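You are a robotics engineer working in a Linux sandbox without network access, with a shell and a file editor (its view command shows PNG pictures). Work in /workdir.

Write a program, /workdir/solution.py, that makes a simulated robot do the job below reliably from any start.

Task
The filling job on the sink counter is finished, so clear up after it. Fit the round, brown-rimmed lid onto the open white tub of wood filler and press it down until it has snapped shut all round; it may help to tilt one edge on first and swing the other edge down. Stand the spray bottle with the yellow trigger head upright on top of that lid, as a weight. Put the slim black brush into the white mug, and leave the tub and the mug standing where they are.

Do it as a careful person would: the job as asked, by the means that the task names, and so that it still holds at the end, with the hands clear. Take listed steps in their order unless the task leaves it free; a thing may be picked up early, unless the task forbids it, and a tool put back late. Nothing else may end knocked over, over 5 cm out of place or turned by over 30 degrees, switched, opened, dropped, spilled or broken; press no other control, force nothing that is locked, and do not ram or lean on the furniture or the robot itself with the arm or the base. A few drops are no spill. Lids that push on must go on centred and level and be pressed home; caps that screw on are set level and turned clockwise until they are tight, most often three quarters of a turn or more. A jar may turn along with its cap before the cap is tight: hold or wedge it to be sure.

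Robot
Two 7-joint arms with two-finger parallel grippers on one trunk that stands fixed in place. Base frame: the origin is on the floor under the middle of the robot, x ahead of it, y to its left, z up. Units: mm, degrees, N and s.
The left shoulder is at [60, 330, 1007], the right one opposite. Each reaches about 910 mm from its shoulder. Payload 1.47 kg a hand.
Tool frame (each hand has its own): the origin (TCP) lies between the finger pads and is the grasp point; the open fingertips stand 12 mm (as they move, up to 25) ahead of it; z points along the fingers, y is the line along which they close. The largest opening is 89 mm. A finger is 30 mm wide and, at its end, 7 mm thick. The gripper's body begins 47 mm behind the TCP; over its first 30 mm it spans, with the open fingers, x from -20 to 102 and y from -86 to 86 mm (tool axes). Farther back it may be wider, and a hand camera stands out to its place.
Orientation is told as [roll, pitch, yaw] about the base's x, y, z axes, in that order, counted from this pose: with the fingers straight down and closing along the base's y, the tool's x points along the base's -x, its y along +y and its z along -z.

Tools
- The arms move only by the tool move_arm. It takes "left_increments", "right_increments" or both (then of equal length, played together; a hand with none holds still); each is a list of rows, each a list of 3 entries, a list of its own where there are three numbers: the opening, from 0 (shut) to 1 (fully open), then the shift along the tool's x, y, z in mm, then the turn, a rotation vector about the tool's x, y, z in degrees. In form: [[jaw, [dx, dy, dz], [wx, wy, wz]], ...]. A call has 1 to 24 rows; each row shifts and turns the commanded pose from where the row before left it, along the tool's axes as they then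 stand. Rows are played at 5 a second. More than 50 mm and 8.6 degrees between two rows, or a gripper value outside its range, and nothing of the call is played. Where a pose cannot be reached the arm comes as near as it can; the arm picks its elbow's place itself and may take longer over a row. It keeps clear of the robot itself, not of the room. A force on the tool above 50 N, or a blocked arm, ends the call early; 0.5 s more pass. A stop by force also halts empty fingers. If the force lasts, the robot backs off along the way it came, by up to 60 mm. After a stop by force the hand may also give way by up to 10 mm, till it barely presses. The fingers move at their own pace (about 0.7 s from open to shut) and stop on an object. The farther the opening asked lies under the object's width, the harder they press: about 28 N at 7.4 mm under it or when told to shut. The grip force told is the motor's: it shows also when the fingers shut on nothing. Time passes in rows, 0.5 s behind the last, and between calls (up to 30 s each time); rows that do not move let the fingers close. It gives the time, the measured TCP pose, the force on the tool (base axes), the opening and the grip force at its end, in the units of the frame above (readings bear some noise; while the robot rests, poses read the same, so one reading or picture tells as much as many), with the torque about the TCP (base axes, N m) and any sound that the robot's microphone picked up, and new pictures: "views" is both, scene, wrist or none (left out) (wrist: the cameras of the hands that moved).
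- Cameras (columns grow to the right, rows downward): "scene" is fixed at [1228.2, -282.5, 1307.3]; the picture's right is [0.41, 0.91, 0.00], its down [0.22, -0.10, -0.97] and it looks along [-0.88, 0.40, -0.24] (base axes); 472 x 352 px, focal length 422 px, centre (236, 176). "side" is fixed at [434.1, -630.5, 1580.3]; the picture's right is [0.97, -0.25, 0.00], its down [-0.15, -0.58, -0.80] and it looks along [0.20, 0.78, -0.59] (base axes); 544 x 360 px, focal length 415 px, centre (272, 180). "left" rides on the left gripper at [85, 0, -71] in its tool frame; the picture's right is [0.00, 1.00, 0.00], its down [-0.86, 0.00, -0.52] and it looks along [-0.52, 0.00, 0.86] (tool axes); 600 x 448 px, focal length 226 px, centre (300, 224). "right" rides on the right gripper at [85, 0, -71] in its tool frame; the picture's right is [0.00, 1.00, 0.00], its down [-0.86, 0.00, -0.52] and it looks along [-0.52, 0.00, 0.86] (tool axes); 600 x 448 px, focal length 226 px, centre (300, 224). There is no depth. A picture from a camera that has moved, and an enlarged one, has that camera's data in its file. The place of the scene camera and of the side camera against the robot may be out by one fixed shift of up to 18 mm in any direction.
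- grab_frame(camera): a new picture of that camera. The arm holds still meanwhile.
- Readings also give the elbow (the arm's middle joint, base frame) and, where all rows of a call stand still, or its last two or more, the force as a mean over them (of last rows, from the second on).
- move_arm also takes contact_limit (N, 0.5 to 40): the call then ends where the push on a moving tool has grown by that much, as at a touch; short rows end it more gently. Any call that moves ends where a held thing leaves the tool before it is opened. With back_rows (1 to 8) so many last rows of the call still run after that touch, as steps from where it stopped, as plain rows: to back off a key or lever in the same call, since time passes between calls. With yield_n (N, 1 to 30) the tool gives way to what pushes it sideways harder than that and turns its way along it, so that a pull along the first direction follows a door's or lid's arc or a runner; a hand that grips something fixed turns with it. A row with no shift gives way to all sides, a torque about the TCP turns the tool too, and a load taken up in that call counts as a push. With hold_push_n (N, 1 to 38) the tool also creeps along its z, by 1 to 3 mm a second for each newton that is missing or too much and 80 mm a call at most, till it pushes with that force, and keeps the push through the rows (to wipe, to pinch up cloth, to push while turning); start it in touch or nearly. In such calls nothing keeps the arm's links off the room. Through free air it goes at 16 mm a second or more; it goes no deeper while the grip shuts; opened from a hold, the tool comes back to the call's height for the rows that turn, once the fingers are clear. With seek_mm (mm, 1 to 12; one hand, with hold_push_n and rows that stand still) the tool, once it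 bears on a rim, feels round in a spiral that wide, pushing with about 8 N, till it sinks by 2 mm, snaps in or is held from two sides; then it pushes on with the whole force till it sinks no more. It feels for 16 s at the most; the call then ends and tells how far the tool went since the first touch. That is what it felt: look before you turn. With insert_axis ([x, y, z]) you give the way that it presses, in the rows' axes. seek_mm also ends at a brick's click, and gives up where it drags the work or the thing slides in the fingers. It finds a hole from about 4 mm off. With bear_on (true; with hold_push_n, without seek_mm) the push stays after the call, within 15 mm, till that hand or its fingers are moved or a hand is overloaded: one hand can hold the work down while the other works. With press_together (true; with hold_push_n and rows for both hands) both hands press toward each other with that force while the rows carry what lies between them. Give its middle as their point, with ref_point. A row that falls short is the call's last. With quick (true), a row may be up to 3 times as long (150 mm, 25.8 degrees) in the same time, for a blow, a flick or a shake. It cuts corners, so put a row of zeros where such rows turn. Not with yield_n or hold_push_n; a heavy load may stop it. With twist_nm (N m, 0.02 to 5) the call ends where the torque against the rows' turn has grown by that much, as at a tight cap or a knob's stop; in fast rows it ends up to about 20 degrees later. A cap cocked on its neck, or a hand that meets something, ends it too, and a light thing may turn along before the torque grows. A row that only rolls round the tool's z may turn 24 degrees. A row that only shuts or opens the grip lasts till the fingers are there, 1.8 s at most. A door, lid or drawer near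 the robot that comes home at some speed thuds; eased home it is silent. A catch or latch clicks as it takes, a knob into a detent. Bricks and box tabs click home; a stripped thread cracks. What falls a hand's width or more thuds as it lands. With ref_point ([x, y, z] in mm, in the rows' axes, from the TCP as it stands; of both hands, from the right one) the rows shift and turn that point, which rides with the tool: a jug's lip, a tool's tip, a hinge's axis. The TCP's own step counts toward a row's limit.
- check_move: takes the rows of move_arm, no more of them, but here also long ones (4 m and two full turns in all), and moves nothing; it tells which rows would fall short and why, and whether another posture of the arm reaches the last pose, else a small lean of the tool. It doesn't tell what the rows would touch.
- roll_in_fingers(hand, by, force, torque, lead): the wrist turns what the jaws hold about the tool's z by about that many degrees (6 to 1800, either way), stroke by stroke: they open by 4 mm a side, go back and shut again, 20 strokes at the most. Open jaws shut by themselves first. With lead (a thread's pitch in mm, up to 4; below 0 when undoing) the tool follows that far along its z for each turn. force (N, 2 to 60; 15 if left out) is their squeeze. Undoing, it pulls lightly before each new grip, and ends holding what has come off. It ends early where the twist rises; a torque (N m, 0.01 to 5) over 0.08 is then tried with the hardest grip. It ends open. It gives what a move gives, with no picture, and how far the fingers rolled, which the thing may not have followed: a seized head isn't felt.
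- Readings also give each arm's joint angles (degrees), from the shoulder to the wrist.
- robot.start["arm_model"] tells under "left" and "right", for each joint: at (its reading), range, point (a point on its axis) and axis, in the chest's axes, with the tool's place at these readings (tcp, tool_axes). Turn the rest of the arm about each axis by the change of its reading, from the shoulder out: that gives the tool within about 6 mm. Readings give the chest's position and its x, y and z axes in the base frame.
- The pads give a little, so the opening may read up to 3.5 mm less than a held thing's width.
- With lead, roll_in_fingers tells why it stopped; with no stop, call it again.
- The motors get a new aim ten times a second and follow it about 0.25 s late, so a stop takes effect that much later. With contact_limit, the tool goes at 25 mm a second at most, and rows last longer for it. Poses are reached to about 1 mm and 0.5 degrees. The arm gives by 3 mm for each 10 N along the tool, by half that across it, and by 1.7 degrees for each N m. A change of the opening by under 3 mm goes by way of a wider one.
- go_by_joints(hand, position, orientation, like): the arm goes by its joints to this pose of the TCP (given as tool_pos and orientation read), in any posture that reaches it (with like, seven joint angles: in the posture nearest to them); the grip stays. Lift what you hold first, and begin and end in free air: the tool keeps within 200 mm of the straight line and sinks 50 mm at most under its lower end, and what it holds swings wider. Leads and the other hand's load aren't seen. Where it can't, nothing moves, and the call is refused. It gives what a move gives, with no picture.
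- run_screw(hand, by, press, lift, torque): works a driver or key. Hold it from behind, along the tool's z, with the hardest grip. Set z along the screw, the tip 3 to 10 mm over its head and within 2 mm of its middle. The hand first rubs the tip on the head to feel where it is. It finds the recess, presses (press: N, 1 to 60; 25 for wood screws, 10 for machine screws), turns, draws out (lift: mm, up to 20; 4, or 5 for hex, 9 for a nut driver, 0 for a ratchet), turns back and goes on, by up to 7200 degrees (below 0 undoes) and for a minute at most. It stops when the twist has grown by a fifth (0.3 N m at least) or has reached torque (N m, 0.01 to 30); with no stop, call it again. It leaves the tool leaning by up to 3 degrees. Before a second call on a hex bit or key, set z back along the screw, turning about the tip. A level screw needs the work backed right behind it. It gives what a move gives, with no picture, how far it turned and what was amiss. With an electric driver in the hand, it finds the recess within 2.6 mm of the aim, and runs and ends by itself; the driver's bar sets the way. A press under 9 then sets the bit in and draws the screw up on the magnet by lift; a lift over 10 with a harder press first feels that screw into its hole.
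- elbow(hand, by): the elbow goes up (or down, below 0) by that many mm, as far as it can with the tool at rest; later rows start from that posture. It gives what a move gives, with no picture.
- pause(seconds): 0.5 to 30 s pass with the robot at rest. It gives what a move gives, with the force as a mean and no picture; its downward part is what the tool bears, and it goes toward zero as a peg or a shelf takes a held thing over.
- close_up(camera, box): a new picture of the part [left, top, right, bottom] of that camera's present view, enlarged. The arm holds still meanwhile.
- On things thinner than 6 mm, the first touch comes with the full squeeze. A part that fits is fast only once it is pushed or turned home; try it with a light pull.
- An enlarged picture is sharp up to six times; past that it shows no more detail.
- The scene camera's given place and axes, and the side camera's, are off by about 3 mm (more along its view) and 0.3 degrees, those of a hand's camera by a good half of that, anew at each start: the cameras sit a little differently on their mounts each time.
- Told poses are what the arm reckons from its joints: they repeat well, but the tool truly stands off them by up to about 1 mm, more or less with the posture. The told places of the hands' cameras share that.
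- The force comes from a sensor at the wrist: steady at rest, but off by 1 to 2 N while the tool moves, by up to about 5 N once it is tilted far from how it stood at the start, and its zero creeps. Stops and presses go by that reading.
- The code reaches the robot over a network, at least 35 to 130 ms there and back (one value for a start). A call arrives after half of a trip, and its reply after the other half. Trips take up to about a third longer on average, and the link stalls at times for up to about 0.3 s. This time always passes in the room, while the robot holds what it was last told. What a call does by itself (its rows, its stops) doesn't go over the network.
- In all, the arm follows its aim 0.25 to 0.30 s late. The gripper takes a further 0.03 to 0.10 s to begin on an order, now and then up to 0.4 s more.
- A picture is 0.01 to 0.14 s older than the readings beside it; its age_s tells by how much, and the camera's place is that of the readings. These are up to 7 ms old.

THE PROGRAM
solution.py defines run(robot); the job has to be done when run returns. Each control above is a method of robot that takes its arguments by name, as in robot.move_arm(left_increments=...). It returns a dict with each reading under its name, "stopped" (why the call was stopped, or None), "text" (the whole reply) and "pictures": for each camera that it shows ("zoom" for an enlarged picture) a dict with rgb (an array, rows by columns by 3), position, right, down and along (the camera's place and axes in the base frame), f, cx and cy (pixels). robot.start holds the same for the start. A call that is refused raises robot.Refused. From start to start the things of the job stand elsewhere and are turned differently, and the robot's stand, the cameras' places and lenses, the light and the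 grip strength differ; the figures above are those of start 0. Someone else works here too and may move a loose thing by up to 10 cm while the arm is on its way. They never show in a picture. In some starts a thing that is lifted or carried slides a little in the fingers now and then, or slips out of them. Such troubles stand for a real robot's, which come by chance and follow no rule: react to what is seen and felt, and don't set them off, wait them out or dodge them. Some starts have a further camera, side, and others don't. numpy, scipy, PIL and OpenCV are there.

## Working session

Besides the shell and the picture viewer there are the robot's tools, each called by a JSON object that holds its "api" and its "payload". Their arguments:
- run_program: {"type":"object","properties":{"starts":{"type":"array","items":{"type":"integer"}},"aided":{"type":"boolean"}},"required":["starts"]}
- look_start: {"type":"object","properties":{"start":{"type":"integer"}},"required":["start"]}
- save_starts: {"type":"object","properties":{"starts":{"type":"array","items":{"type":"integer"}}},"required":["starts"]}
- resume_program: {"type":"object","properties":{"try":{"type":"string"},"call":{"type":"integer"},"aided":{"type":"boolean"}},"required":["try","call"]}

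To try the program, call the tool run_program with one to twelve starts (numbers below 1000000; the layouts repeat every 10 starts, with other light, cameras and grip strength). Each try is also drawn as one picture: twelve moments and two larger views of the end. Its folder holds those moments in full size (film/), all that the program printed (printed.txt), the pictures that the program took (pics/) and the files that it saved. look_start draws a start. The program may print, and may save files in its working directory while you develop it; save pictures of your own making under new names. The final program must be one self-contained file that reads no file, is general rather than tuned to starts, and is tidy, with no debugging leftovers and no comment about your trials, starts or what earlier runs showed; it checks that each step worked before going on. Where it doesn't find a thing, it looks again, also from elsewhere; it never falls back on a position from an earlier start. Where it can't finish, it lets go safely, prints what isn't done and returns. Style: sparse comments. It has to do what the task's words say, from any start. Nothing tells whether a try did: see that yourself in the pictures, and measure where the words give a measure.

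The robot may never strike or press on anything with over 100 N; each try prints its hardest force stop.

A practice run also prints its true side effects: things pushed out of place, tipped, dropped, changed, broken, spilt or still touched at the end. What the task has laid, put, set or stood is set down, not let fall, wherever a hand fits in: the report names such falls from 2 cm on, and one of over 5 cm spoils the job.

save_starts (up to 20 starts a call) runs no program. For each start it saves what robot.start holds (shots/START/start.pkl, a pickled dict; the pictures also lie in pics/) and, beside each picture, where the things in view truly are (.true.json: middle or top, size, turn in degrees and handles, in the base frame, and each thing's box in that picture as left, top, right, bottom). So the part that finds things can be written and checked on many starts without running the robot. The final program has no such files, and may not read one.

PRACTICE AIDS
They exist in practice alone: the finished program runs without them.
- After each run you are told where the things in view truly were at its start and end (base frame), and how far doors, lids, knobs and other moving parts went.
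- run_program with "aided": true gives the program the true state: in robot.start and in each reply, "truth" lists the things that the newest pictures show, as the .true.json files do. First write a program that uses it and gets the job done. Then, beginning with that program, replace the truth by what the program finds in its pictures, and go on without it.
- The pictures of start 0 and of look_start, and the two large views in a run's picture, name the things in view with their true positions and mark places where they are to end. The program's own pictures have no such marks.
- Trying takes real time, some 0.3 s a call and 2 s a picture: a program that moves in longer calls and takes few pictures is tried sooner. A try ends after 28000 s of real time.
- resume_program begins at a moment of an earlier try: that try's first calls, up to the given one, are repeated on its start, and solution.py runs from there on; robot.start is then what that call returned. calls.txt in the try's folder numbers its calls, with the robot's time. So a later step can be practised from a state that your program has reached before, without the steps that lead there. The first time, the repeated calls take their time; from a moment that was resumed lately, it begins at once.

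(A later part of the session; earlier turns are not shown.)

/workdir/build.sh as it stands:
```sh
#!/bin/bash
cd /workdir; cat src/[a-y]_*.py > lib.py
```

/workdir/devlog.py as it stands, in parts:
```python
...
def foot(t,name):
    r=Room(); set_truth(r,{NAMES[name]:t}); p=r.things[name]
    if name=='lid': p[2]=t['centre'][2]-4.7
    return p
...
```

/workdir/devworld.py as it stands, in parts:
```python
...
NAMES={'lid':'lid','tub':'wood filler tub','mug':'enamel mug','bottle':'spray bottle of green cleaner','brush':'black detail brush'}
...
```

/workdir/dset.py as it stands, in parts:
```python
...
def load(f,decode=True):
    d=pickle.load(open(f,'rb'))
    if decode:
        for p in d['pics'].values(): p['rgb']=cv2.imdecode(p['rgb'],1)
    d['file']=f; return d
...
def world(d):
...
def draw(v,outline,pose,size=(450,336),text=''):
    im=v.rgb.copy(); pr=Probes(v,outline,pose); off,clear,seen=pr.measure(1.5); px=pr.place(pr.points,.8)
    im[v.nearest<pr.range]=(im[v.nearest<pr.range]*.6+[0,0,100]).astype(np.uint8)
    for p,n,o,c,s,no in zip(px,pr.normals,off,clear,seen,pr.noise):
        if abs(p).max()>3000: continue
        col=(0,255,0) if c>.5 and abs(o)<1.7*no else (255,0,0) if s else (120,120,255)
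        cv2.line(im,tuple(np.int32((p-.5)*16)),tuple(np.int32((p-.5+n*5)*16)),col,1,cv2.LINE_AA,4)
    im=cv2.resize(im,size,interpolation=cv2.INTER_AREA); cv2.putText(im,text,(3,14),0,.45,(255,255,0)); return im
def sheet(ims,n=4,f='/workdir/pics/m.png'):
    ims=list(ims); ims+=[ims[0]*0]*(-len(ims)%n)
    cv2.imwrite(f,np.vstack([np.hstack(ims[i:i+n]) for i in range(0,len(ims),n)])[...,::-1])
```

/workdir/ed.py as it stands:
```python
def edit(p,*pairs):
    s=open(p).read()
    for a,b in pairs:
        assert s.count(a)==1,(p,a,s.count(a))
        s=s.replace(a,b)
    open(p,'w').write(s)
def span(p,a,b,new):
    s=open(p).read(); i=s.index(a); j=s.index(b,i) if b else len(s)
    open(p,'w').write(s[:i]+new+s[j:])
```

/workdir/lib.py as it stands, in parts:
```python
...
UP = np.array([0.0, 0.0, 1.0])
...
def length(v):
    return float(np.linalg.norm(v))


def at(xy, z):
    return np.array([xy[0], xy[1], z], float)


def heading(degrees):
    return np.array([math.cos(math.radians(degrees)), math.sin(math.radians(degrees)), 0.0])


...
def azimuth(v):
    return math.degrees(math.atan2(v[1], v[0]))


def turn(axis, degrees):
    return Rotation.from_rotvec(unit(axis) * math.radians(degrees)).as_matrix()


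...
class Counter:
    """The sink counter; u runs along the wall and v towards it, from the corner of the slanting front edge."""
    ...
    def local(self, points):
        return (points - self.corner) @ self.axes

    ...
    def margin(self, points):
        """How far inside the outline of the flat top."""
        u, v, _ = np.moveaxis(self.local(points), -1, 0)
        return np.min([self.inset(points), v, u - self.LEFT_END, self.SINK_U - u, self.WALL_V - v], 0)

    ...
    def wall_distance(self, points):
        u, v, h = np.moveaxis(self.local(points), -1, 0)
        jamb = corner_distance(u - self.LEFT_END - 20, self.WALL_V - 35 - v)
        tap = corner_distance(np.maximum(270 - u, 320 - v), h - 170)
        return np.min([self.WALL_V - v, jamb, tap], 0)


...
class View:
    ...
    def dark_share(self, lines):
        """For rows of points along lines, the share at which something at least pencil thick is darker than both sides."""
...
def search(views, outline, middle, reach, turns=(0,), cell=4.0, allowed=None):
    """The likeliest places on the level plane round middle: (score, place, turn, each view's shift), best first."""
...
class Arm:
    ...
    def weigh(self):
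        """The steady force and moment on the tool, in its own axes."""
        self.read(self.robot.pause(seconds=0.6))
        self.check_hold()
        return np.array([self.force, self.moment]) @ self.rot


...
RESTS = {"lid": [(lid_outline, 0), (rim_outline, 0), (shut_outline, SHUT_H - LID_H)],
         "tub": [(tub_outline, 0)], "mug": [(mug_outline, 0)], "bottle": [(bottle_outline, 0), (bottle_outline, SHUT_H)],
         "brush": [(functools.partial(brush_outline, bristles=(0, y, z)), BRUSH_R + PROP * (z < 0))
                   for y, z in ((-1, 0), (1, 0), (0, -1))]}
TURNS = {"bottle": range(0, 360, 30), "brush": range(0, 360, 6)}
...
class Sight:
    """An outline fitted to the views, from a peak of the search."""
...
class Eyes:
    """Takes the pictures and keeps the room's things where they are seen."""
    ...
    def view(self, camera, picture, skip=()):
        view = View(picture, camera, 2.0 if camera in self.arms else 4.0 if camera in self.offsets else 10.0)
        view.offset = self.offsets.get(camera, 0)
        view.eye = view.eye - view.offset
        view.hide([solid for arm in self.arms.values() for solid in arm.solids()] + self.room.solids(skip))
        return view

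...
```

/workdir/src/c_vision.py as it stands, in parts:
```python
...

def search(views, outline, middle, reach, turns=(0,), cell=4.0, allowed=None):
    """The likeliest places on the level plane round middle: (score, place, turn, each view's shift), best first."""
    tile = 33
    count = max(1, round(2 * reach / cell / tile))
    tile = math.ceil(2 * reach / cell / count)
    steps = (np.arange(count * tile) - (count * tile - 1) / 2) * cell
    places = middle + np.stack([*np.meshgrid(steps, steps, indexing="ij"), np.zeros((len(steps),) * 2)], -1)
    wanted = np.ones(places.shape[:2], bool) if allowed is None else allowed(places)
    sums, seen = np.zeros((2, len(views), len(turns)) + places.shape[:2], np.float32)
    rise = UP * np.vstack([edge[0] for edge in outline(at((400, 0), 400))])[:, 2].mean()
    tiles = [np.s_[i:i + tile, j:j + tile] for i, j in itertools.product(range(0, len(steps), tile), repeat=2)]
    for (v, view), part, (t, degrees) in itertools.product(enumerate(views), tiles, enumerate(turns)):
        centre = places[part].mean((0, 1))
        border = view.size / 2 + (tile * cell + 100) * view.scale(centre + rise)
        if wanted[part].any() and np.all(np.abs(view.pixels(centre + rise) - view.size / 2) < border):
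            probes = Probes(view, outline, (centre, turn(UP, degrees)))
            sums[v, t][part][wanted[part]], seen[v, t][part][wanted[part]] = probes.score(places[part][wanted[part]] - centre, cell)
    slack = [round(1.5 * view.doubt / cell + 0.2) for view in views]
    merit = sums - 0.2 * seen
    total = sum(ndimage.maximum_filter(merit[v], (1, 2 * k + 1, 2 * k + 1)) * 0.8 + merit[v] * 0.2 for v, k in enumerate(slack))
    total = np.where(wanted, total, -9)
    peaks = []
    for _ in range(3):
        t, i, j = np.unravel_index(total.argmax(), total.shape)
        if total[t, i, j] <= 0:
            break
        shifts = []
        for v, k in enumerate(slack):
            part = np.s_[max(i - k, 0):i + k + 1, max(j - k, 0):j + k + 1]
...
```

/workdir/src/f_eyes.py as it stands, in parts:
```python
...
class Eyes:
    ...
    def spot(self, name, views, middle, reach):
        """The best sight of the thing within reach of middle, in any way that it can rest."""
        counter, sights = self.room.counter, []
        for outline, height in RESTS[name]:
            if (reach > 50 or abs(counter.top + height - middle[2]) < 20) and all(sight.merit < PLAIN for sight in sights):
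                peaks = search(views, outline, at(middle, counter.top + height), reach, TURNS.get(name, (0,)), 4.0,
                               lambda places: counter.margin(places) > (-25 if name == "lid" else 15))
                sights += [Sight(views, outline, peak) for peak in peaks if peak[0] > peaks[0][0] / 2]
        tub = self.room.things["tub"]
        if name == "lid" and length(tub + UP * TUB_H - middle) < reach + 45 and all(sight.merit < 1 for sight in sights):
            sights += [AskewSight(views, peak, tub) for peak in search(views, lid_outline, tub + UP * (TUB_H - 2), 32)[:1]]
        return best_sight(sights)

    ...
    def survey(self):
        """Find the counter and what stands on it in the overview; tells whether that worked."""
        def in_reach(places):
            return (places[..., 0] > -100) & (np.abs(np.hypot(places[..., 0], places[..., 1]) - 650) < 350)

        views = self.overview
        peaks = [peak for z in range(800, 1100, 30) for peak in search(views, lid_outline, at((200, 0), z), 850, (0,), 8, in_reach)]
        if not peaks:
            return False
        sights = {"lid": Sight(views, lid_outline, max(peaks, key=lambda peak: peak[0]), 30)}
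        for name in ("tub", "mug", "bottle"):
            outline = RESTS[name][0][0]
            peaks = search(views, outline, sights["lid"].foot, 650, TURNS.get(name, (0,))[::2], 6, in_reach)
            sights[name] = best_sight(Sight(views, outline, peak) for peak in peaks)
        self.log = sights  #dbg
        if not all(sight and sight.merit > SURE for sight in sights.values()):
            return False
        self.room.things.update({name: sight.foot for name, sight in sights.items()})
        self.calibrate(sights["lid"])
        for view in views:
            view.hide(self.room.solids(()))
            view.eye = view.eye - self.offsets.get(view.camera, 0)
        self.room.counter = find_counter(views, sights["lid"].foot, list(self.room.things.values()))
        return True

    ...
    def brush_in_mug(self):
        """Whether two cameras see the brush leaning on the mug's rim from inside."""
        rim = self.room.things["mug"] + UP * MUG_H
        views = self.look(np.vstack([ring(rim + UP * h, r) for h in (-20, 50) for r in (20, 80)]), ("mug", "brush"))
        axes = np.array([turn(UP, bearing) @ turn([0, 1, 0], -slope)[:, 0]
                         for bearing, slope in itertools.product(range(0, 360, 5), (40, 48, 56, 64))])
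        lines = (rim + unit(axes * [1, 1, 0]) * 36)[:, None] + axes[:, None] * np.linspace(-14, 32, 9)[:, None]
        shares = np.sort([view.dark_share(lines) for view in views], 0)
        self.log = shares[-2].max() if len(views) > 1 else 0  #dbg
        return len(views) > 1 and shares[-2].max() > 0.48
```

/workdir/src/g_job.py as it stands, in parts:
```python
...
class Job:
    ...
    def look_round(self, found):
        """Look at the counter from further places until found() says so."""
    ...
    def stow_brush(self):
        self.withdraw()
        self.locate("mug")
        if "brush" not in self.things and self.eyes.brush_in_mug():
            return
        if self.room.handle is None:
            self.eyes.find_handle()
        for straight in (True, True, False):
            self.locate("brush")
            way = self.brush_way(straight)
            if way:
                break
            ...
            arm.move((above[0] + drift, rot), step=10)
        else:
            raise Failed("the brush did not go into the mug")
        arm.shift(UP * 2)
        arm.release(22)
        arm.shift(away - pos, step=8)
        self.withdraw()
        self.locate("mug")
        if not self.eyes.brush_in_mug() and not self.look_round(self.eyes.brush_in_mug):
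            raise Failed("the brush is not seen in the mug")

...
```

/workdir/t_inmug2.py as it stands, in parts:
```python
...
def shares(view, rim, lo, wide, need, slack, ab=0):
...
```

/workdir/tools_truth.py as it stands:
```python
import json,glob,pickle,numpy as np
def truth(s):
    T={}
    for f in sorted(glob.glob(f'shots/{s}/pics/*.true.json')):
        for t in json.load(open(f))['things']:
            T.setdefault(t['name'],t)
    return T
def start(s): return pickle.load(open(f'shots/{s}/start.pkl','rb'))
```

```bash
cd /workdir; cat dset.py sl.py devlog.py summ.py; cat t_det.py | head -60; cat t_inmug2.py
```

```text
import pickle,glob,cv2,numpy as np,functools
from devworld import *
RUNS=sorted(glob.glob('/workdir/runs/022_start[1235]')+glob.glob('/workdir/runs/023_start*')+glob.glob('/workdir/runs/015_start*'))
def load(f,decode=True):
    d=pickle.load(open(f,'rb'))
    if decode:
        for p in d['pics'].values(): p['rgb']=cv2.imdecode(p['rgb'],1)
    d['file']=f; return d
def looks(label,runs=None):
    for r in runs or RUNS:
        for f in sorted(glob.glob(r+'/look_*.pkl')):
            d=load(f,False)
            if d['label']==label: yield f
def true_foot(d,name):
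    t=d['truth'].get(NAMES[name])
    if not t: return None
    r=Room(); set_truth(r,{NAMES[name]:t}); p=r.things[name]
    if name=='lid': p[2]=t['centre'][2]-4.7
    return p
import tools_truth as tt, os
@functools.lru_cache(None)
def start_of(run): return pickle.load(open(run+'/start.pkl','rb'))
def world(d):
    S=start_of(os.path.dirname(d['file'])); room=Room(); arms=[Arm(Fake(S),room,h) for h in HANDS]
    for a in arms:
        st=d['arms'][a.hand]; a.pos,a.rot,a.opening,a.posture=st['pos'],st['rot'],st['opening'],st['posture']
        if st['load']: a.load=Load(st['load'][0],np.zeros((1,3)),(a.pos,a.rot)); a.load.points=st['load'][1]
    arms[0].other,arms[1].other=arms[1],arms[0]
    room.things.update(d['things']); room.brush_axis=d['axis']
    for k in list(room.things):
        p=true_foot(d,k)
        if p is not None: room.things[k]=p
    return room,arms
def views_of(d,name,cams=None):
    room,arms=world(d); out=[]
    skip={'lid':('lid','tub'),'tub':('lid','tub')}.get(name,(name,))
    for c,p in d['pics'].items():
        if cams and c not in cams: continue
        v=View(p,c,2.0 if c in HANDS else 10.0); v.hide(arms[0].solids()+arms[1].solids()+room.solids(skip)); out.append(v)
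    return out
def true_pose(d,name):
    p=true_foot(d,name)
    if p is None: return None
    t=d['truth'][NAMES[name]]; yaw=t['yaw']+(180 if name=='bottle' else 0)
    if t['tilt']>1 or any(a['load'] and a['load'][0]==name for a in d['arms'].values()): return None
    out={'lid':lid_outline,'tub':tub_outline,'mug':mug_outline,'bottle':bottle_outline,'brush':brush_outline}[name]
    if name=='lid' and p[2]>1000: out=shut_outline
    if name=='lid': p[2]=945 if p[2]<1000 else t['foot_top_z'][0]+.3
    if name=='brush' and t['foot_top_z'][0]>950: return None
    return out,p,yaw
def draw(v,outline,pose,size=(450,336),text=''):
    im=v.rgb.copy(); pr=Probes(v,outline,pose); off,clear,seen=pr.measure(1.5); px=pr.place(pr.points,.8)
    im[v.nearest<pr.range]=(im[v.nearest<pr.range]*.6+[0,0,100]).astype(np.uint8)
    for p,n,o,c,s,no in zip(px,pr.normals,off,clear,seen,pr.noise):
        if abs(p).max()>3000: continue
        col=(0,255,0) if c>.5 and abs(o)<1.7*no else (255,0,0) if s else (120,120,255)
        cv2.line(im,tuple(np.int32((p-.5)*16)),tuple(np.int32((p-.5+n*5)*16)),col,1,cv2.LINE_AA,4)
    im=cv2.resize(im,size,interpolation=cv2.INTER_AREA); cv2.putText(im,text,(3,14),0,.45,(255,255,0)); return im
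def sheet(ims,n=4,f='/workdir/pics/m.png'):
    ims=list(ims); ims+=[ims[0]*0]*(-len(ims)%n)
    cv2.imwrite(f,np.vstack([np.hstack(ims[i:i+n]) for i in range(0,len(ims),n)])[...,::-1])
import sys
from dset import *
run=glob.glob('/workdir/runs/'+sys.argv[1])[0]; ims=[]
for n in sys.argv[2:]:
    d=load(run+'/look_%03d.pkl'%int(n))
    print(n,{k:(t['centre'],t['tilt']) for k,t in d['truth'].items() if k in NAMES.values()},{h:(a['pos'],a['opening']) for h,a in d['arms'].items()})
    for c in ('scene','side','right','left'):
        im=cv2.resize(d['pics'][c]['rgb'],(400,300),interpolation=cv2.INTER_AREA) if c in d['pics'] else np.zeros((300,400,3),np.uint8)
        cv2.putText(im,n+' '+c,(3,14),0,.5,(255,255,0)); ims.append(im)
sheet(ims,4)
"""Development wrapper: logs what the real eyes find against the truth (aided) and dumps the looks."""
import sys,os,pickle,time
sys.path.insert(0,'/workdir')
import lib
from devworld import *
LOG=open('log.txt','w')
def log(*a): print(*a,file=LOG,flush=True)
class Spy:
    def __init__(s,robot): s._r=robot; s.start=robot.start; s.Refused=robot.Refused; s.T={}; s.fresh={}; s.clock=0; s.n=0; s.pics=[]; s.take(robot.start)
    def take(s,rep):
        t={t['name']:t for t in rep.get('truth') or []}; s.T.update(t); s.fresh.update(t); s.clock=rep.get('clock',s.clock)
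    def __getattr__(s,k):
        f=getattr(s._r,k)
        def g(**kw):
            rep=f(**kw); s.take(rep); s.n+=1
            if k in('close_up','grab_frame'): s.pics.append((kw['camera'],dict(list(rep['pictures'].values())[0])))
            heard=rep['text'].partition('heard:')[2].split('\n')[0]
            if heard: log('    heard',s.n,heard)
            if rep.get('stopped') and 'contact_limit' not in kw: log('    STOP',s.n,rep['stopped'])
            return rep
        return g
def foot(t,name):
    r=Room(); set_truth(r,{NAMES[name]:t}); p=r.things[name]
    if name=='lid': p[2]=t['centre'][2]-4.7
    return p
class LogEyes(Eyes):
    k=0
    def look(self,points,skip):
        self.robot.pics=[]; views=Eyes.look(self,points,skip); self.k+=1
        pics={c:{**p,'rgb':cv2.imencode('.jpg',p['rgb'],[1,93])[1]} for c,p in self.robot.pics}
        state={h:dict(pos=a.pos,rot=a.rot,opening=a.opening,posture=a.posture,load=a.load and (a.load.name,a.load.points)) for h,a in self.arms.items()}
        pickle.dump(dict(label=(skip+('handle',))[0],pics=pics,truth=dict(self.robot.fresh),arms=state,things=dict(self.room.things),axis=self.room.brush_axis,offsets=dict(self.offsets),counter=(self.room.counter.corner,self.room.counter.degrees)),open('look_%03d.pkl'%self.k,'wb'))
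        return views
    def spot(self,name,views,middle,reach):
        t0=time.process_time(); s=Eyes.spot(self,name,views,middle,reach); t=self.robot.fresh.get(NAMES[name]); self.robot.fresh={}
        err=''
        if s and s.low_side is not None: log('    askew',s.x)
        if s and t:
            e=s.foot-foot(t,name); err='err %s%s'%(e,' BAD' if length(e)>7 and s.merit>LIKELY else '')+(' yaw %.0f'%((s.degrees-t['yaw']+180)%360-180) if name=='brush' else '')+(' tilt %d'%t['tilt'] if t['tilt']>1 else '')
        log('  %.0fs #%d L%d'%(self.robot.clock,self.robot.n,self.k),name,reach,s and '%s moved %.0f merit %.2f'%(s.foot,length((s.foot-middle)[:2]),s.merit),s and ' '.join('%s%d/%d'%(v.camera[:2],q[1]*100,q[0]*100) for v,q in zip(views,s.shares)),err,'%.1fs'%(time.process_time()-t0))
        return s
    def survey(self):
        self.log={}; ok=Eyes.survey(self)
        for k,s in self.log.items():
            t=self.robot.T.get(NAMES[k]); log('survey',k,s and (s.foot,round(s.merit,2),t and s.foot-foot(t,k)))
        log('offsets',self.offsets); return ok
    def place_counter(self):
        Eyes.place_counter(self); log('counter',self.room.counter.corner,round(self.room.counter.degrees,1))
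    def held_lid(self,arm):
        self.robot.fresh={}
        try: r=Eyes.held_lid(self,arm)
        except Failed as e: r=e
        x,sh,vs,parts,_=self.log; T=self.robot.fresh; err='tilt %s'%T.get('lid',{}).get('tilt')
        if len(x)>4 and 'lid' in T and NAMES['tub'] in T:
            (o,(p,R)),_=parts(x); tub=foot(T[NAMES['tub']],'tub'); err='rel err %s true rel %s tilt %d'%((p+R[:,2]*LID_H/2-at(x[4:],self.room.counter.top))-(T['lid']['centre']-tub),T['lid']['centre']-tub,T['lid']['tilt'])
        log('  %.0fs #%d L%d'%(self.robot.clock,self.robot.n,self.k),'held_lid',r,x,' '.join(v.camera[:2]+','.join('%d/%d'%tuple(u[::-1]*100) for u in q) for v,q in zip(vs,sh)),err)
        if isinstance(r,Failed): raise r
        return r
    def held_brush(self,arm):
        self.robot.fresh={}; r=Eyes.held_brush(self,arm); t=self.robot.fresh.get(NAMES['brush'])
        log('  %.0fs #%d L%d'%(self.robot.clock,self.robot.n,self.k),'held_brush %.2f %d'%self.log,t and (t['centre']-arm.pos)@arm.rot-arm.load.points[3]); return r
    def find_handle(self):
        Eyes.find_handle(self); log('  handle',self.room.handle is not None and round(azimuth(self.room.handle)),self.robot.T.get(NAMES['mug'],{}).get('yaw'))
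    def brush_in_mug(self):
        r=Eyes.brush_in_mug(self); log('  %.0fs #%d L%d'%(self.robot.clock,self.robot.n,self.k),'brush_in_mug',r,'%.2f'%self.log); return r
def dev_run(robot):
    spy=Spy(robot); lib.Eyes=LogEyes
    share=float(open('/workdir/noside.txt').read())
    if int(robot.start['pictures']['scene']['rgb'].sum())%100<share*100:
        spy.start={**robot.start,'pictures':{k:v for k,v in robot.start['pictures'].items() if k!='side'}}; print('NO SIDE'); log('>> NO SIDE')
    def both(*a):
        log('>> %.0fs #%d'%(spy.clock,spy.n),*a)
        if not (a and isinstance(a[0],str) and a[0] in ('rim','pressed','swing','down','lowered','brush','in mug') or str(a[0]).startswith('Done')): print('%.0fs #%d'%(spy.clock,spy.n),*a)
    lib.print=both
    pickle.dump({k:v for k,v in robot.start.items() if k!='pictures'},open('start.pkl','wb'))
    lib.run(spy); print('end %.0fs'%spy.clock,spy.n,'calls')
import sys,glob,re
for r in sorted(glob.glob('/workdir/runs/'+sys.argv[1]+'*')):
    L=open(r+'/log.txt').read().splitlines(); print('==',r.split('/')[-1])
    for l in L:
        m=re.search(r'merit (\d\.\d\d)',l); mv=re.search(r'moved (\d+)',l); t=re.search(r'held_lid.*tilt (\d+)',l); hb=re.search(r'held_brush (\S+) (-?\d+)',l)
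        sw=re.search(r'swing \[\s*(\S+)\s+(\S+)',l); dn=re.search(r'down \[\s*\S+\s+\S+\s+(-?[\d.]+)',l)
        if 'BAD' in l or 'STOP' in l or (m and float(m[1])<0.7) or 'None None' in l or (t and int(t[1])>14) or ('held_lid' in l and 'held_lid True' not in l) or (hb and (abs(int(hb[2]))>3 or float(hb[1])<0.5)) or 'brush_in_mug False' in l or ('heard' in l and 'snap' not in l) or (sw and abs(float(sw[1]))+abs(float(sw[2]))>12) or (dn and float(dn[1])>8) or (l.startswith('>>') and not re.search(r'#\d+ (rim|pressed|swing|down|lowered|brush \(|in mug|Done)',l)):
            print(re.sub(r' +',' ',l)[:170])
from dset import *
import sys,time
name=sys.argv[1]; res=[]
TURNS={'bottle':range(0,360,30),'brush':range(0,360,5)}.get(name,(0,))
rng=np.random.default_rng(0)
def one(vs,out,pk):
    sc,place,deg,sh=pk
    x,sh,shares=fit(vs,lambda x:[(out,(at(x,place[2]),turn(UP,x[2])))],[*place[:2],deg],[20,20,20],sh)
    return sc,x,shares[:,0],sh
for lab in sys.argv[2:]:
  for f in looks(lab):
    d=load(f); tp=true_pose(d,name)
    if not tp or name=='tub' and any(a['load'] for a in d['arms'].values()): continue
    if name=='tub' and (true_foot(d,'lid') if 'lid' in d['truth'] else d['things']['lid'])[2]>1000: continue
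    out,p,yaw=tp; vs=views_of(d,name); t0=time.time()
    reach=45 if lab==name else 130
    pks=search(vs,out,p+at(rng.uniform(-1,1,2)*reach*.4,0),reach,TURNS); t1=time.time()
    rs=[one(vs,out,pk) for pk in pks]
    line=f[14:-4].replace('look_','')+' %.1fs'%(t1-t0)
    for sc,x,sh,_ in rs:
        e=length(x[:2]-p[:2]); ey=(x[2]-yaw+180)%360-180 if len(TURNS)>1 else 0
        line+=' | %.2f e%.1f y%.0f '%(sc,e,ey)+' '.join('%s%d/%d'%(v.camera[:2],q[1]*100,q[0]*100) for v,q in zip(vs,sh))
        res.append((f,e,ey,sc,sh,[v.camera for v in vs]))
    if not rs: res.append((f,999,0,0,np.zeros((1,2)),['none']))
    print(line,flush=True)
pickle.dump(res,open('/tmp/det_%s.pkl'%name,'wb'))
from dset import *
import re,sys
def shares(view, rim, lo, wide, need, slack, ab=0):
    axes = np.array([turn(UP, b) @ turn([0, 1, 0], -s)[:, 0] for b in range(0,360,5) for s in (40,48,56,64)])
    points = (rim + unit(axes * [1, 1, 0]) * 36)[:, None] + axes[:, None] * np.linspace(lo, 32, 9)[:, None]
    across = unit(np.cross(axes, rim - view.eye))[:, None]
    light = cv2.GaussianBlur(view.image[..., 0], (0, 0), max(0.5, view.scale(rim)))
    offs=np.arange(-30, 31, 2)
    bands = np.array([look_up(light, view.pixels(points + across * off)) for off in offs])
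    seen = look_up(view.nearest, view.pixels(points)) > length(rim - view.eye)
    best = 0
    for k in range(15-slack,16+slack):
        contrast = np.minimum(bands[k - wide:k-3].max(0), bands[k + 4:k+wide+1].max(0)) - bands[k-1:k + 2].max(0)
        if ab: contrast=np.minimum(contrast,np.percentile(light,ab)-bands[k-1:k + 2].max(0))
        best = np.maximum(best, (np.clip((contrast-need[0]) / (need[1]-need[0]), 0, 1) * seen).mean(1))
    return best
items=[]
for r in sorted(glob.glob('/workdir/runs/0[2-4]*')):
    try: L=open(r+'/log.txt').read()
    except: continue
    for m in re.finditer(r'L(\d+) brush_in_mug \w+ (\S+)',L): items.append((r+'/look_%03d.pkl'%int(m[1]),float(m[2])))
    for f in looks('handle',[r]): items.append((f,None))
V=[(-4,11,(0.3,.6),2),(-4,11,(0.4,.6),2),(-4,11,(0.4,.7),2),(-14,11,(0.35,.6),2),(-4,11,(0.3,.6),2,50),(-4,11,(0.4,.6),2,50),(-4,11,(0.2,.5),2,35),(-10,11,(0.3,.5),2,50),(-10,11,(0.3,.5),3,50)]
res={v:([],[]) for v in V}
for f,old in items:
    if not os.path.exists(os.path.dirname(f)+'/start.pkl'): continue
    d=load(f)
    if len(d['pics'])<2: continue
    room,arms=world(d); rim=d['things']['mug']+UP*MUG_H
    vs=[]
    for c,p in d['pics'].items():
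        v=View(p,c); v.eye=v.eye-d['offsets'].get(c,0); v.hide(arms[0].solids()+arms[1].solids()+room.solids(('mug','brush'))); vs.append(v)
    inm=old is not None and old>1.05
    for var in V:
        sh=np.array([shares(v,rim,*var) for v in vs]); ns=[i for i,v in enumerate(vs) if v.camera!='side']
        res[var][inm].append((np.sort(sh,0)[-2].max(),np.sort(sh[ns],0)[-2].max() if len(ns)>1 else np.nan))
for var,(o,i) in res.items():
    o,i=np.array(o,float),np.array(i,float)
    print(var,len(o),len(i),'out',np.sort(o[:,0])[-4:].round(2).tolist(),'in',np.sort(i[:,0])[:4].round(2).tolist(),'no side',np.sort(i[:,1])[:5].round(2).tolist())
```

```bash
cd /workdir; python sl.py 061_start99 49 52; ls runs | tail -50; df -h /workdir | tail -1
```

```text
49 {'wood filler tub': ([621.0, -142.0, 990.0], 0), 'spray bottle of green cleaner': ([621.0, -141.0, 1158.0], 0), 'lid': ([620.0, -142.0, 1034.0], 0), 'black detail brush': ([765.0, -10.0, 1013.0], 62), 'enamel mug': ([728.0, 4.0, 985.0], 0)} {'right': (array([ 319.1, -277. , 1350.6]), 88.3), 'left': (array([ 303.1,  221.6, 1361.2]), 88.3)}
52 {'wood filler tub': ([621.0, -142.0, 990.0], 0), 'spray bottle of green cleaner': ([621.0, -141.0, 1158.0], 0), 'lid': ([620.0, -142.0, 1034.0], 0), 'black detail brush': ([765.0, -10.0, 1013.0], 62), 'enamel mug': ([728.0, 4.0, 985.0], 0)} {'right': (array([ 486.7, -136.6, 1297.5]), 88.3), 'left': (array([ 302.3,  220.9, 1422.5]), 88.3)}
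054_start115
054_start116
054_start117
054_start118
054_start119
055_start110
056_start110
057_start78
057_start79
057_start80
057_start81
057_start82
057_start83
057_start84
057_start85
057_start86
057_start87
057_start88
057_start89
058_start83
059_start83
060_start84
061_start34
061_start54
061_start90
061_start91
061_start92
061_start93
061_start94
061_start95
061_start96
061_start97
061_start98
061_start99
062_start93
063_start98
064_start98
065_start98
066_start93
066_start94
066_start95
066_start98
067_start93
068_start98
069_start98
070_start93
070_start94
070_start95
070_start98
071_start90
/dev/vda        252G   12G   70G  15% /
```

View /workdir/pics/m.png

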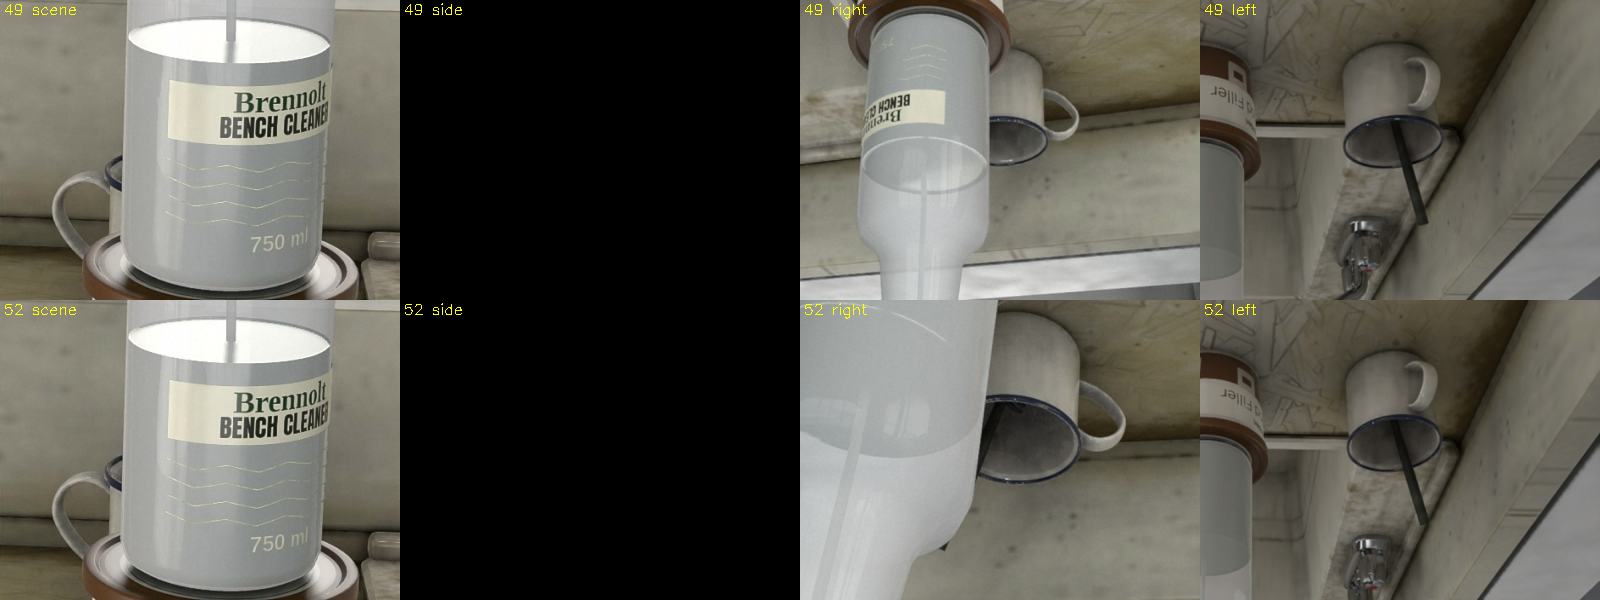

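```bash
cd /workdir; cat > t_false.py <<'P'
from dset import *
import re,sys,time
def eyes_of(d):
    room,arms=world(d); room.things.update({k:v for k,v in d['things'].items() if k!='brush'}); room.counter=Counter(*d['counter'])
    e=Eyes.__new__(Eyes); e.room=room; e.arms={a.hand:a for a in arms}; e.offsets=d['offsets']; return e
def runs_on(s):
    axis=heading(s.degrees); out=[]
    for v,sh in zip(s.views,s.shifts):
        lines=s.foot+sh+np.array([np.linspace(85,150,9),-np.linspace(85,150,9),np.linspace(-60,60,9)])[:,:,None]*axis
        out.append(v.dark_share(lines))
    return np.array(out)
if __name__=='__main__':
  for a in sys.argv[1:]:
    run,n=a.split(':'); d=load('/workdir/runs/%s/look_%03d.pkl'%(run,int(n))); e=eyes_of(d); c=e.room.counter
    vs=[e.view(k,p,('brush',)) for k,p in d['pics'].items()]
    middle=c.corner+c.axes@[-130,290,0]
    print(a,d['truth'].get(NAMES['brush'],{}).get('centre'))
    for outline,h in RESTS['brush']:
        for pk in search(vs,outline,at(middle,c.top+h),380,TURNS['brush'],4.0,lambda p:c.margin(p)>15):
            s=Sight(vs,outline,pk); print(' ',s.foot.round(),round(s.degrees),'pk %.2f merit %.2f margin %.0f'%(pk[0],s.merit,c.margin(s.foot)),c.local(s.foot).round(),' '.join('%s%d/%d'%(v.camera[:2],q[1]*100,q[0]*100) for v,q in zip(vs,s.shares)),runs_on(s).round(1).tolist())
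P
OMP_NUM_THREADS=1 python t_false.py 061_start96:61 061_start99:61; python sl.py 061_start96 61 62
```

```text
061_start96:61 [644.0, -64.0, 956.0]
  [643. -64. 949.] 41 pk 0.89 merit 0.69 margin 121 [-36. 371.   5.] sc11/11 ri43/56 le54/68 [[0.0, 0.0, 0.10000000149011612], [0.10000000149011612, 0.0, 1.0], [0.0, 0.0, 0.699999988079071]]
  [684. 160. 949.] 140 pk 0.84 merit 1.11 margin 21 [-165.  557.    5.] sc84/92 ri72/100 le40/100 [[0.0, 0.0, 0.4000000059604645], [0.0, 0.800000011920929, 0.699999988079071], [0.0, 1.0, 0.800000011920929]]
  [703. 141. 949.] 140 pk 0.74 merit 1.03 margin 20 [-139.  558.    5.] sc68/76 ri70/100 le46/100 [[0.10000000149011612, 0.0, 0.4000000059604645], [0.10000000149011612, 0.6000000238418579, 0.699999988079071], [0.10000000149011612, 1.0, 0.8999999761581421]]
  [642. -64. 949.] 222 pk 0.87 merit 0.69 margin 121 [-36. 370.   5.] sc11/11 ri50/59 le45/54 [[0.0, 0.0, 0.10000000149011612], [0.0, 0.10000000149011612, 1.0], [0.0, 0.0, 0.699999988079071]]
  [686. 163. 949.] 137 pk 0.76 merit 1.07 margin 17 [-166.  561.    5.] sc84/92 ri74/100 le35/100 [[0.10000000149011612, 0.0, 0.5], [0.5, 0.800000011920929, 0.8999999761581421], [0.6000000238418579, 1.0, 0.800000011920929]]
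  [623. 232. 949.] 133 pk 0.69 merit 1.19 margin 14 [-259.  564.    5.] sc76/100 ri71/100 le60/100 [[0.0, 0.6000000238418579, 0.20000000298023224], [0.0, 0.800000011920929, 0.6000000238418579], [0.0, 1.0, 0.699999988079071]]
  [641. -64. 958.] 42 pk 0.92 merit 0.76 margin 122 [-37. 369.  13.] sc11/11 ri65/71 le43/65 [[0.0, 0.10000000149011612, 0.10000000149011612], [0.0, 0.0, 0.800000011920929], [0.0, 0.0, 0.5]]
  [627. -76. 958.] 221 pk 0.62 merit 0.45 margin 123 [-38. 351.  13.] sc9/29 ri50/57 le30/61 [[0.0, 0.0, 0.10000000149011612], [0.0, 0.20000000298023224, 1.0], [0.0, 0.10000000149011612, 0.4000000059604645]]
  [678. -30. 958.] 41 pk 0.49 merit 0.20 margin 119 [-34. 420.  13.] sc0/0 ri43/81 le23/77 [[0.0, 0.10000000149011612, 0.0], [0.0, 0.800000011920929, 0.699999988079071], [0.0, 0.0, 0.6000000238418579]]
061_start99:61 [765.0, -10.0, 1013.0]
  [700. 149. 949.] 140 pk 0.63 merit 1.13 margin 13 [-150.  565.    5.] sc91/100 ri72/100 le38/100 [[0.0, 0.0, 0.30000001192092896], [0.10000000149011612, 0.30000001192092896, 0.6000000238418579], [0.0, 0.800000011920929, 0.8999999761581421]]
  [676. 173. 949.] 141 pk 0.58 merit 0.77 margin 13 [-184.  565.    5.] sc75/100 ri61/100 le30/100 [[0.0, 0.10000000149011612, 0.20000000298023224], [0.0, 0.30000001192092896, 0.5], [0.0, 0.699999988079071, 0.699999988079071]]
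  [724. 127. 949.] 133 pk 0.48 merit 0.70 margin 11 [-117.  567.    5.] sc65/81 ri52/93 le33/100 [[0.20000000298023224, 0.0, 0.20000000298023224], [0.6000000238418579, 0.0, 0.800000011920929], [0.4000000059604645, 0.30000001192092896, 0.8999999761581421]]
  [701. 150. 949.] 313 pk 0.62 merit 1.07 margin 11 [-150.  567.    5.] sc89/100 ri76/100 le31/100 [[0.0, 0.10000000149011612, 0.4000000059604645], [0.30000001192092896, 0.6000000238418579, 0.699999988079071], [0.5, 0.699999988079071, 0.800000011920929]]
  [732. 117. 949.] 309 pk 0.53 merit 0.93 margin 13 [-105.  565.    5.] sc63/71 ri63/79 le41/100 [[0.0, 0.30000001192092896, 0.20000000298023224], [0.0, 0.5, 0.6000000238418579], [0.0, 0.4000000059604645, 0.8999999761581421]]
  [688. 160. 949.] 315 pk 0.50 merit 0.82 margin 13 [-165.  565.    5.] sc79/100 ri62/100 le28/100 [[0.10000000149011612, 0.10000000149011612, 0.4000000059604645], [0.30000001192092896, 0.6000000238418579, 0.8999999761581421], [0.699999988079071, 0.6000000238418579, 0.800000011920929]]
  [698. 146. 958.] 144 pk 0.59 merit 0.88 margin 16 [-149.  562.   13.] sc52/100 ri79/100 le46/100 [[0.0, 0.0, 0.20000000298023224], [0.0, 0.0, 0.30000001192092896], [0.0, 0.0, 0.6000000238418579]]
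  [686. 157. 958.] 147 pk 0.53 merit 0.77 margin 17 [-165.  561.   13.] sc56/100 ri72/100 le37/100 [[0.0, 0.0, 0.10000000149011612], [0.0, 0.0, 0.30000001192092896], [0.0, 0.0, 0.4000000059604645]]
  [722. 121. 958.] 305 pk 0.52 merit 0.76 margin 17 [-114.  561.   13.] sc47/75 ri64/86 le41/100 [[0.0, 0.10000000149011612, 0.20000000298023224], [0.0, 0.0, 0.4000000059604645], [0.0, 0.0, 0.6000000238418579]]
61 {'wood filler tub': ([649.0, -133.0, 990.0], 0), 'spray bottle of green cleaner': ([646.0, -131.0, 1157.0], 0), 'lid': ([649.0, -133.0, 1033.0], 0), 'black detail brush': ([644.0, -64.0, 956.0], 90), 'enamel mug': ([771.0, -32.0, 985.0], 0)} {'right': (array([ 321.2, -283.9, 1352.8]), 88.8), 'left': (array([ 305. ,  226.2, 1362.9]), 88.8)}
62 {'wood filler tub': ([649.0, -133.0, 990.0], 0), 'spray bottle of green cleaner': ([646.0, -131.0, 1157.0], 0), 'lid': ([649.0, -133.0, 1033.0], 0), 'black detail brush': ([644.0, -64.0, 956.0], 90), 'enamel mug': ([771.0, -32.0, 985.0], 0)} {'right': (array([ 321.2, -283.9, 1352.8]), 88.8), 'left': (array([ 305. ,  226.2, 1362.9]), 88.8)}
```

View /workdir/pics/m.png

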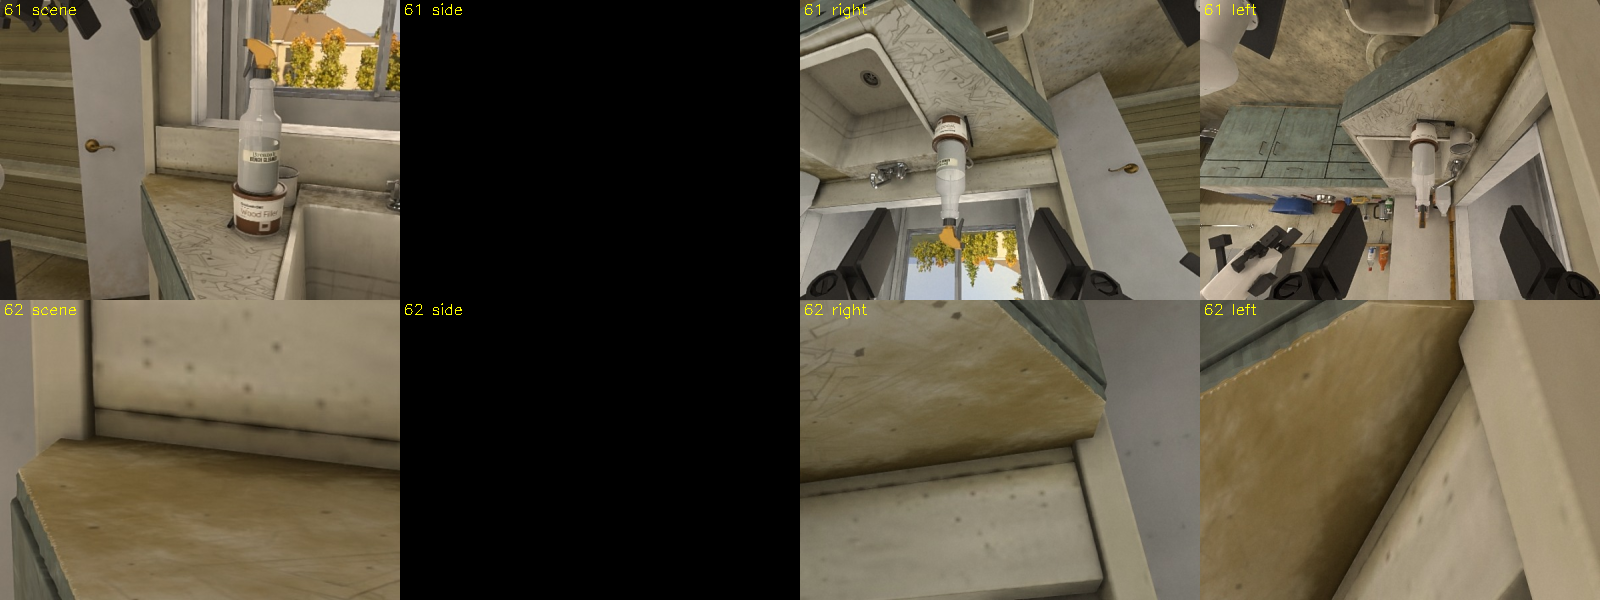

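```bash
cd /workdir; cp -r src src_bak7; python - <<'P'
from ed import *
edit('src/c_vision.py',
('''def search(views, outline, middle, reach, turns=(0,), cell=4.0, allowed=None):
    """The likeliest places on the level plane round middle: (score, place, turn, each view's shift), best first."""''',
'''def search(views, outline, middle, reach, turns=(0,), cell=4.0, weigh=None):
    """The likeliest places on the level plane round middle: (score, place, turn, each view's shift), best first."""'''),
('''    wanted = np.ones(places.shape[:2], bool) if allowed is None else allowed(places)
''','''    weights = weigh(places) if weigh else np.ones(places.shape[:2])
    wanted = weights > 0
'''),
('''    total = np.where(wanted, total, -9)''','''    total = np.where(wanted, total * weights, -9)'''))
edit('src/f_eyes.py',
('''        counter, sights = self.room.counter, []
        for outline, height in RESTS[name]:''','''        def trust(places):  # the shadow along the wall looks much like the brush
            return np.where((name == "brush") & (counter.wall_distance(places) < 32), 0.4, 1.0)

        counter, sights = self.room.counter, []
        for outline, height in RESTS[name]:'''),
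('''                               lambda places: counter.margin(places) > (-25 if name == "lid" else 15))
                sights += [Sight(views, outline, peak) for peak in peaks if peak[0] > peaks[0][0] / 2]
''','''                               lambda places: trust(places) * (counter.margin(places) > (-25 if name == "lid" else 10)))
                for sight in (Sight(views, outline, peak) for peak in peaks if peak[0] > peaks[0][0] / 2):
                    sight.merit *= trust(sight.foot)
                    sights.append(sight)
'''),
('''    def brush_in_mug(self):
        """Whether two cameras see the brush leaning on the mug's rim from inside."""''',
'''    def brush_in_mug(self, shares):
        """Whether the brush is seen from two places, leaning on the mug's rim from inside; shares keeps each view's say."""'''),
('''        shares = np.sort([view.dark_share(lines) for view in views], 0)
        self.log = shares[-2].max() if len(views) > 1 else 0  #dbg
        return len(views) > 1 and shares[-2].max() > 0.48''',
'''        for view in views:
            shares[next((eye for eye in shares if length(view.eye - eye) < 90), tuple(view.eye))] = view.dark_share(lines)
        self.log = np.sort(list(shares.values()), 0)[-2].max() if len(shares) > 1 else 0  #dbg
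        return len(shares) > 1 and np.sort(list(shares.values()), 0)[-2].max() > 0.48'''))
edit('src/g_job.py',
('''        if "brush" not in self.things and self.eyes.brush_in_mug():''','''        if "brush" not in self.things and self.eyes.brush_in_mug({}):'''),
('''        if not self.eyes.brush_in_mug() and not self.look_round(self.eyes.brush_in_mug):
''','''        seen = functools.partial(self.eyes.brush_in_mug, {})
        if not seen() and not self.look_round(seen):
'''))
edit('devlog.py',('''    def brush_in_mug(self):
        r=Eyes.brush_in_mug(self);''','''    def brush_in_mug(self,sh):
        r=Eyes.brush_in_mug(self,sh);'''))
P
./build.sh; cat > t_false2.py <<'P'
from t_false import *
for a in sys.argv[1:]:
    run,n,reach=a.split(':'); d=load('/workdir/runs/%s/look_%03d.pkl'%(run,int(n))); e=eyes_of(d); c=e.room.counter
    vs=[e.view(k,p,('brush',)) for k,p in d['pics'].items()]
    middle=c.corner+c.axes@[-130,290,0]
    s=e.spot('brush',vs,middle,int(reach)); print(a,d['truth'].get(NAMES['brush'],{}).get('centre'),s and (s.foot,s.merit))
P
OMP_NUM_THREADS=1 python t_false2.py 061_start96:61:380 061_start99:61:380 061_start96:62:380 061_start99:62:380
cat > t_inmug3.py <<'P'
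from t_false import *
sh={}
for n in range(49,56):
    d=load('/workdir/runs/061_start99/look_%03d.pkl'%n); e=eyes_of(d)
    e.look=lambda pts,skip:[e.view(k,p,skip) for k,p in d['pics'].items()]
    print(n,d['label'],e.brush_in_mug(sh),e.log,[(np.round(k).tolist(),round(float(v.max()),2)) for k,v in sh.items()])
P
OMP_NUM_THREADS=1 python t_inmug3.py
```

```text
061_start96:61:380 [644.0, -64.0, 956.0] (array([640.8, -64. , 957.9]), np.float64(0.7610457678815613))
061_start99:61:380 [765.0, -10.0, 1013.0] (array([ 573.1, -295.5,  957.8]), np.float64(0.8776712971595714))
061_start96:62:380 [644.0, -64.0, 956.0] (array([681.6, 133.1, 957.9]), np.float64(0.2938272149250699))
061_start99:62:380 [765.0, -10.0, 1013.0] (array([704.3, 152.7, 949.3]), np.float64(0.19131721598716855))
49 mug False 0.11111111 [([33.0, -698.0, 1318.0], 0.11), ([226.0, -333.0, 1364.0], 1.0), ([222.0, 297.0, 1364.0], 1.0)]
50 mug True 1.0 [([33.0, -698.0, 1318.0], 0.11), ([226.0, -333.0, 1364.0], 1.0), ([222.0, 297.0, 1364.0], 1.0), ([415.0, -235.0, 1324.0], 1.0)]
51 mug True 1.0 [([33.0, -698.0, 1318.0], 0.11), ([226.0, -333.0, 1364.0], 1.0), ([222.0, 297.0, 1364.0], 1.0), ([415.0, -235.0, 1324.0], 1.0), ([381.0, 154.0, 1325.0], 1.0)]
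52 mug True 1.0 [([33.0, -698.0, 1318.0], 0.11), ([226.0, -333.0, 1364.0], 1.0), ([222.0, 297.0, 1364.0], 1.0), ([415.0, -235.0, 1324.0], 1.0), ([381.0, 154.0, 1325.0], 1.0)]
53 mug True 1.0 [([33.0, -698.0, 1318.0], 0.11), ([226.0, -333.0, 1364.0], 1.0), ([222.0, 297.0, 1364.0], 1.0), ([415.0, -235.0, 1324.0], 1.0), ([381.0, 154.0, 1325.0], 1.0)]
54 mug True 1.0 [([33.0, -698.0, 1318.0], 0.11), ([226.0, -333.0, 1364.0], 1.0), ([222.0, 297.0, 1364.0], 1.0), ([415.0, -235.0, 1324.0], 1.0), ([381.0, 154.0, 1325.0], 1.0)]
55 mug True 1.0 [([33.0, -698.0, 1318.0], 0.11), ([226.0, -333.0, 1364.0], 1.0), ([222.0, 297.0, 1364.0], 1.0), ([415.0, -235.0, 1324.0], 1.0), ([381.0, 154.0, 1325.0], 1.0), ([321.0, 72.0, 1324.0], 0.98)]
```

```bash
cd /workdir; cat > t_inmug3.py <<'P'
from t_false import *
sh={}; idx=list(itertools.product(range(0,360,5),(40,48,56,64)))
for n in range(49,56):
    d=load('/workdir/runs/061_start99/look_%03d.pkl'%n); e=eyes_of(d)
    e.look=lambda pts,skip:[e.view(k,p,skip) for k,p in d['pics'].items()]
    r=e.brush_in_mug(sh); second=np.sort(list(sh.values()),0)[-2]
    print(n,r,idx[second.argmax()],[(idx[v.argmax()],round(float(v.max()),2),round(float(v[second.argmax()]),2)) for k,v in sh.items()])
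t=d['truth']; print('true bearing',azimuth(np.array(t[NAMES['brush']]['centre'])-d['things']['mug'])%360)
P
OMP_NUM_THREADS=1 python t_inmug3.py
cat > t_false3.py <<'P'
from t_false import *
d=load('/workdir/runs/061_start99/look_061.pkl'); e=eyes_of(d); c=e.room.counter
vs=[e.view(k,p,('brush',)) for k,p in d['pics'].items()]
s=e.spot('brush',vs,c.corner+c.axes@[-130,290,0],380); print(s.foot,s.degrees,s.merit,c.margin(s.foot),c.local(s.foot),s.shares,runs_on(s))
sheet([draw(v,s.outline,(s.foot+sh,turn(UP,s.degrees)),(600,448)) for v,sh in zip(vs,s.shifts)],3)
P
OMP_NUM_THREADS=1 python t_false3.py
```

```text
49 False (145, 56) [((120, 64), 0.11, 0.11), ((205, 40), 1.0, 0.0), ((340, 40), 1.0, 0.67)]
50 True (205, 40) [((120, 64), 0.11, 0.0), ((205, 40), 1.0, 1.0), ((340, 48), 1.0, 0.0), ((190, 56), 1.0, 1.0)]
51 True (200, 48) [((120, 64), 0.11, 0.0), ((200, 48), 1.0, 1.0), ((340, 48), 1.0, 0.0), ((190, 56), 1.0, 1.0), ((155, 40), 1.0, 0.11)]
52 True (205, 48) [((120, 64), 0.11, 0.0), ((200, 48), 1.0, 1.0), ((340, 40), 1.0, 0.0), ((205, 48), 1.0, 1.0), ((155, 40), 1.0, 0.06)]
53 True (205, 48) [((120, 64), 0.11, 0.0), ((200, 48), 1.0, 1.0), ((340, 40), 1.0, 0.0), ((205, 48), 1.0, 1.0), ((150, 40), 1.0, 0.11)]
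54 True (155, 40) [((120, 64), 0.11, 0.0), ((200, 48), 1.0, 0.0), ((155, 40), 1.0, 1.0), ((205, 48), 1.0, 0.0), ((150, 40), 1.0, 1.0)]
55 True (155, 40) [((120, 64), 0.11, 0.0), ((200, 48), 1.0, 0.0), ((155, 40), 1.0, 1.0), ((205, 48), 1.0, 0.0), ((150, 40), 1.0, 1.0), ((340, 64), 0.98, 0.0)]
true bearing 357.5785390595361
[ 573.1 -295.5  957.8] 221.60085961737911 0.8776712971595714 8.109900374614199 [ 76.9 162.2  13.2] [[1.  0.6]
 [1.  0.6]
 [0.9 0.5]] [[0.  0.  0.2]
 [0.  0.  0.3]
 [0.1 0.  0.5]]
```

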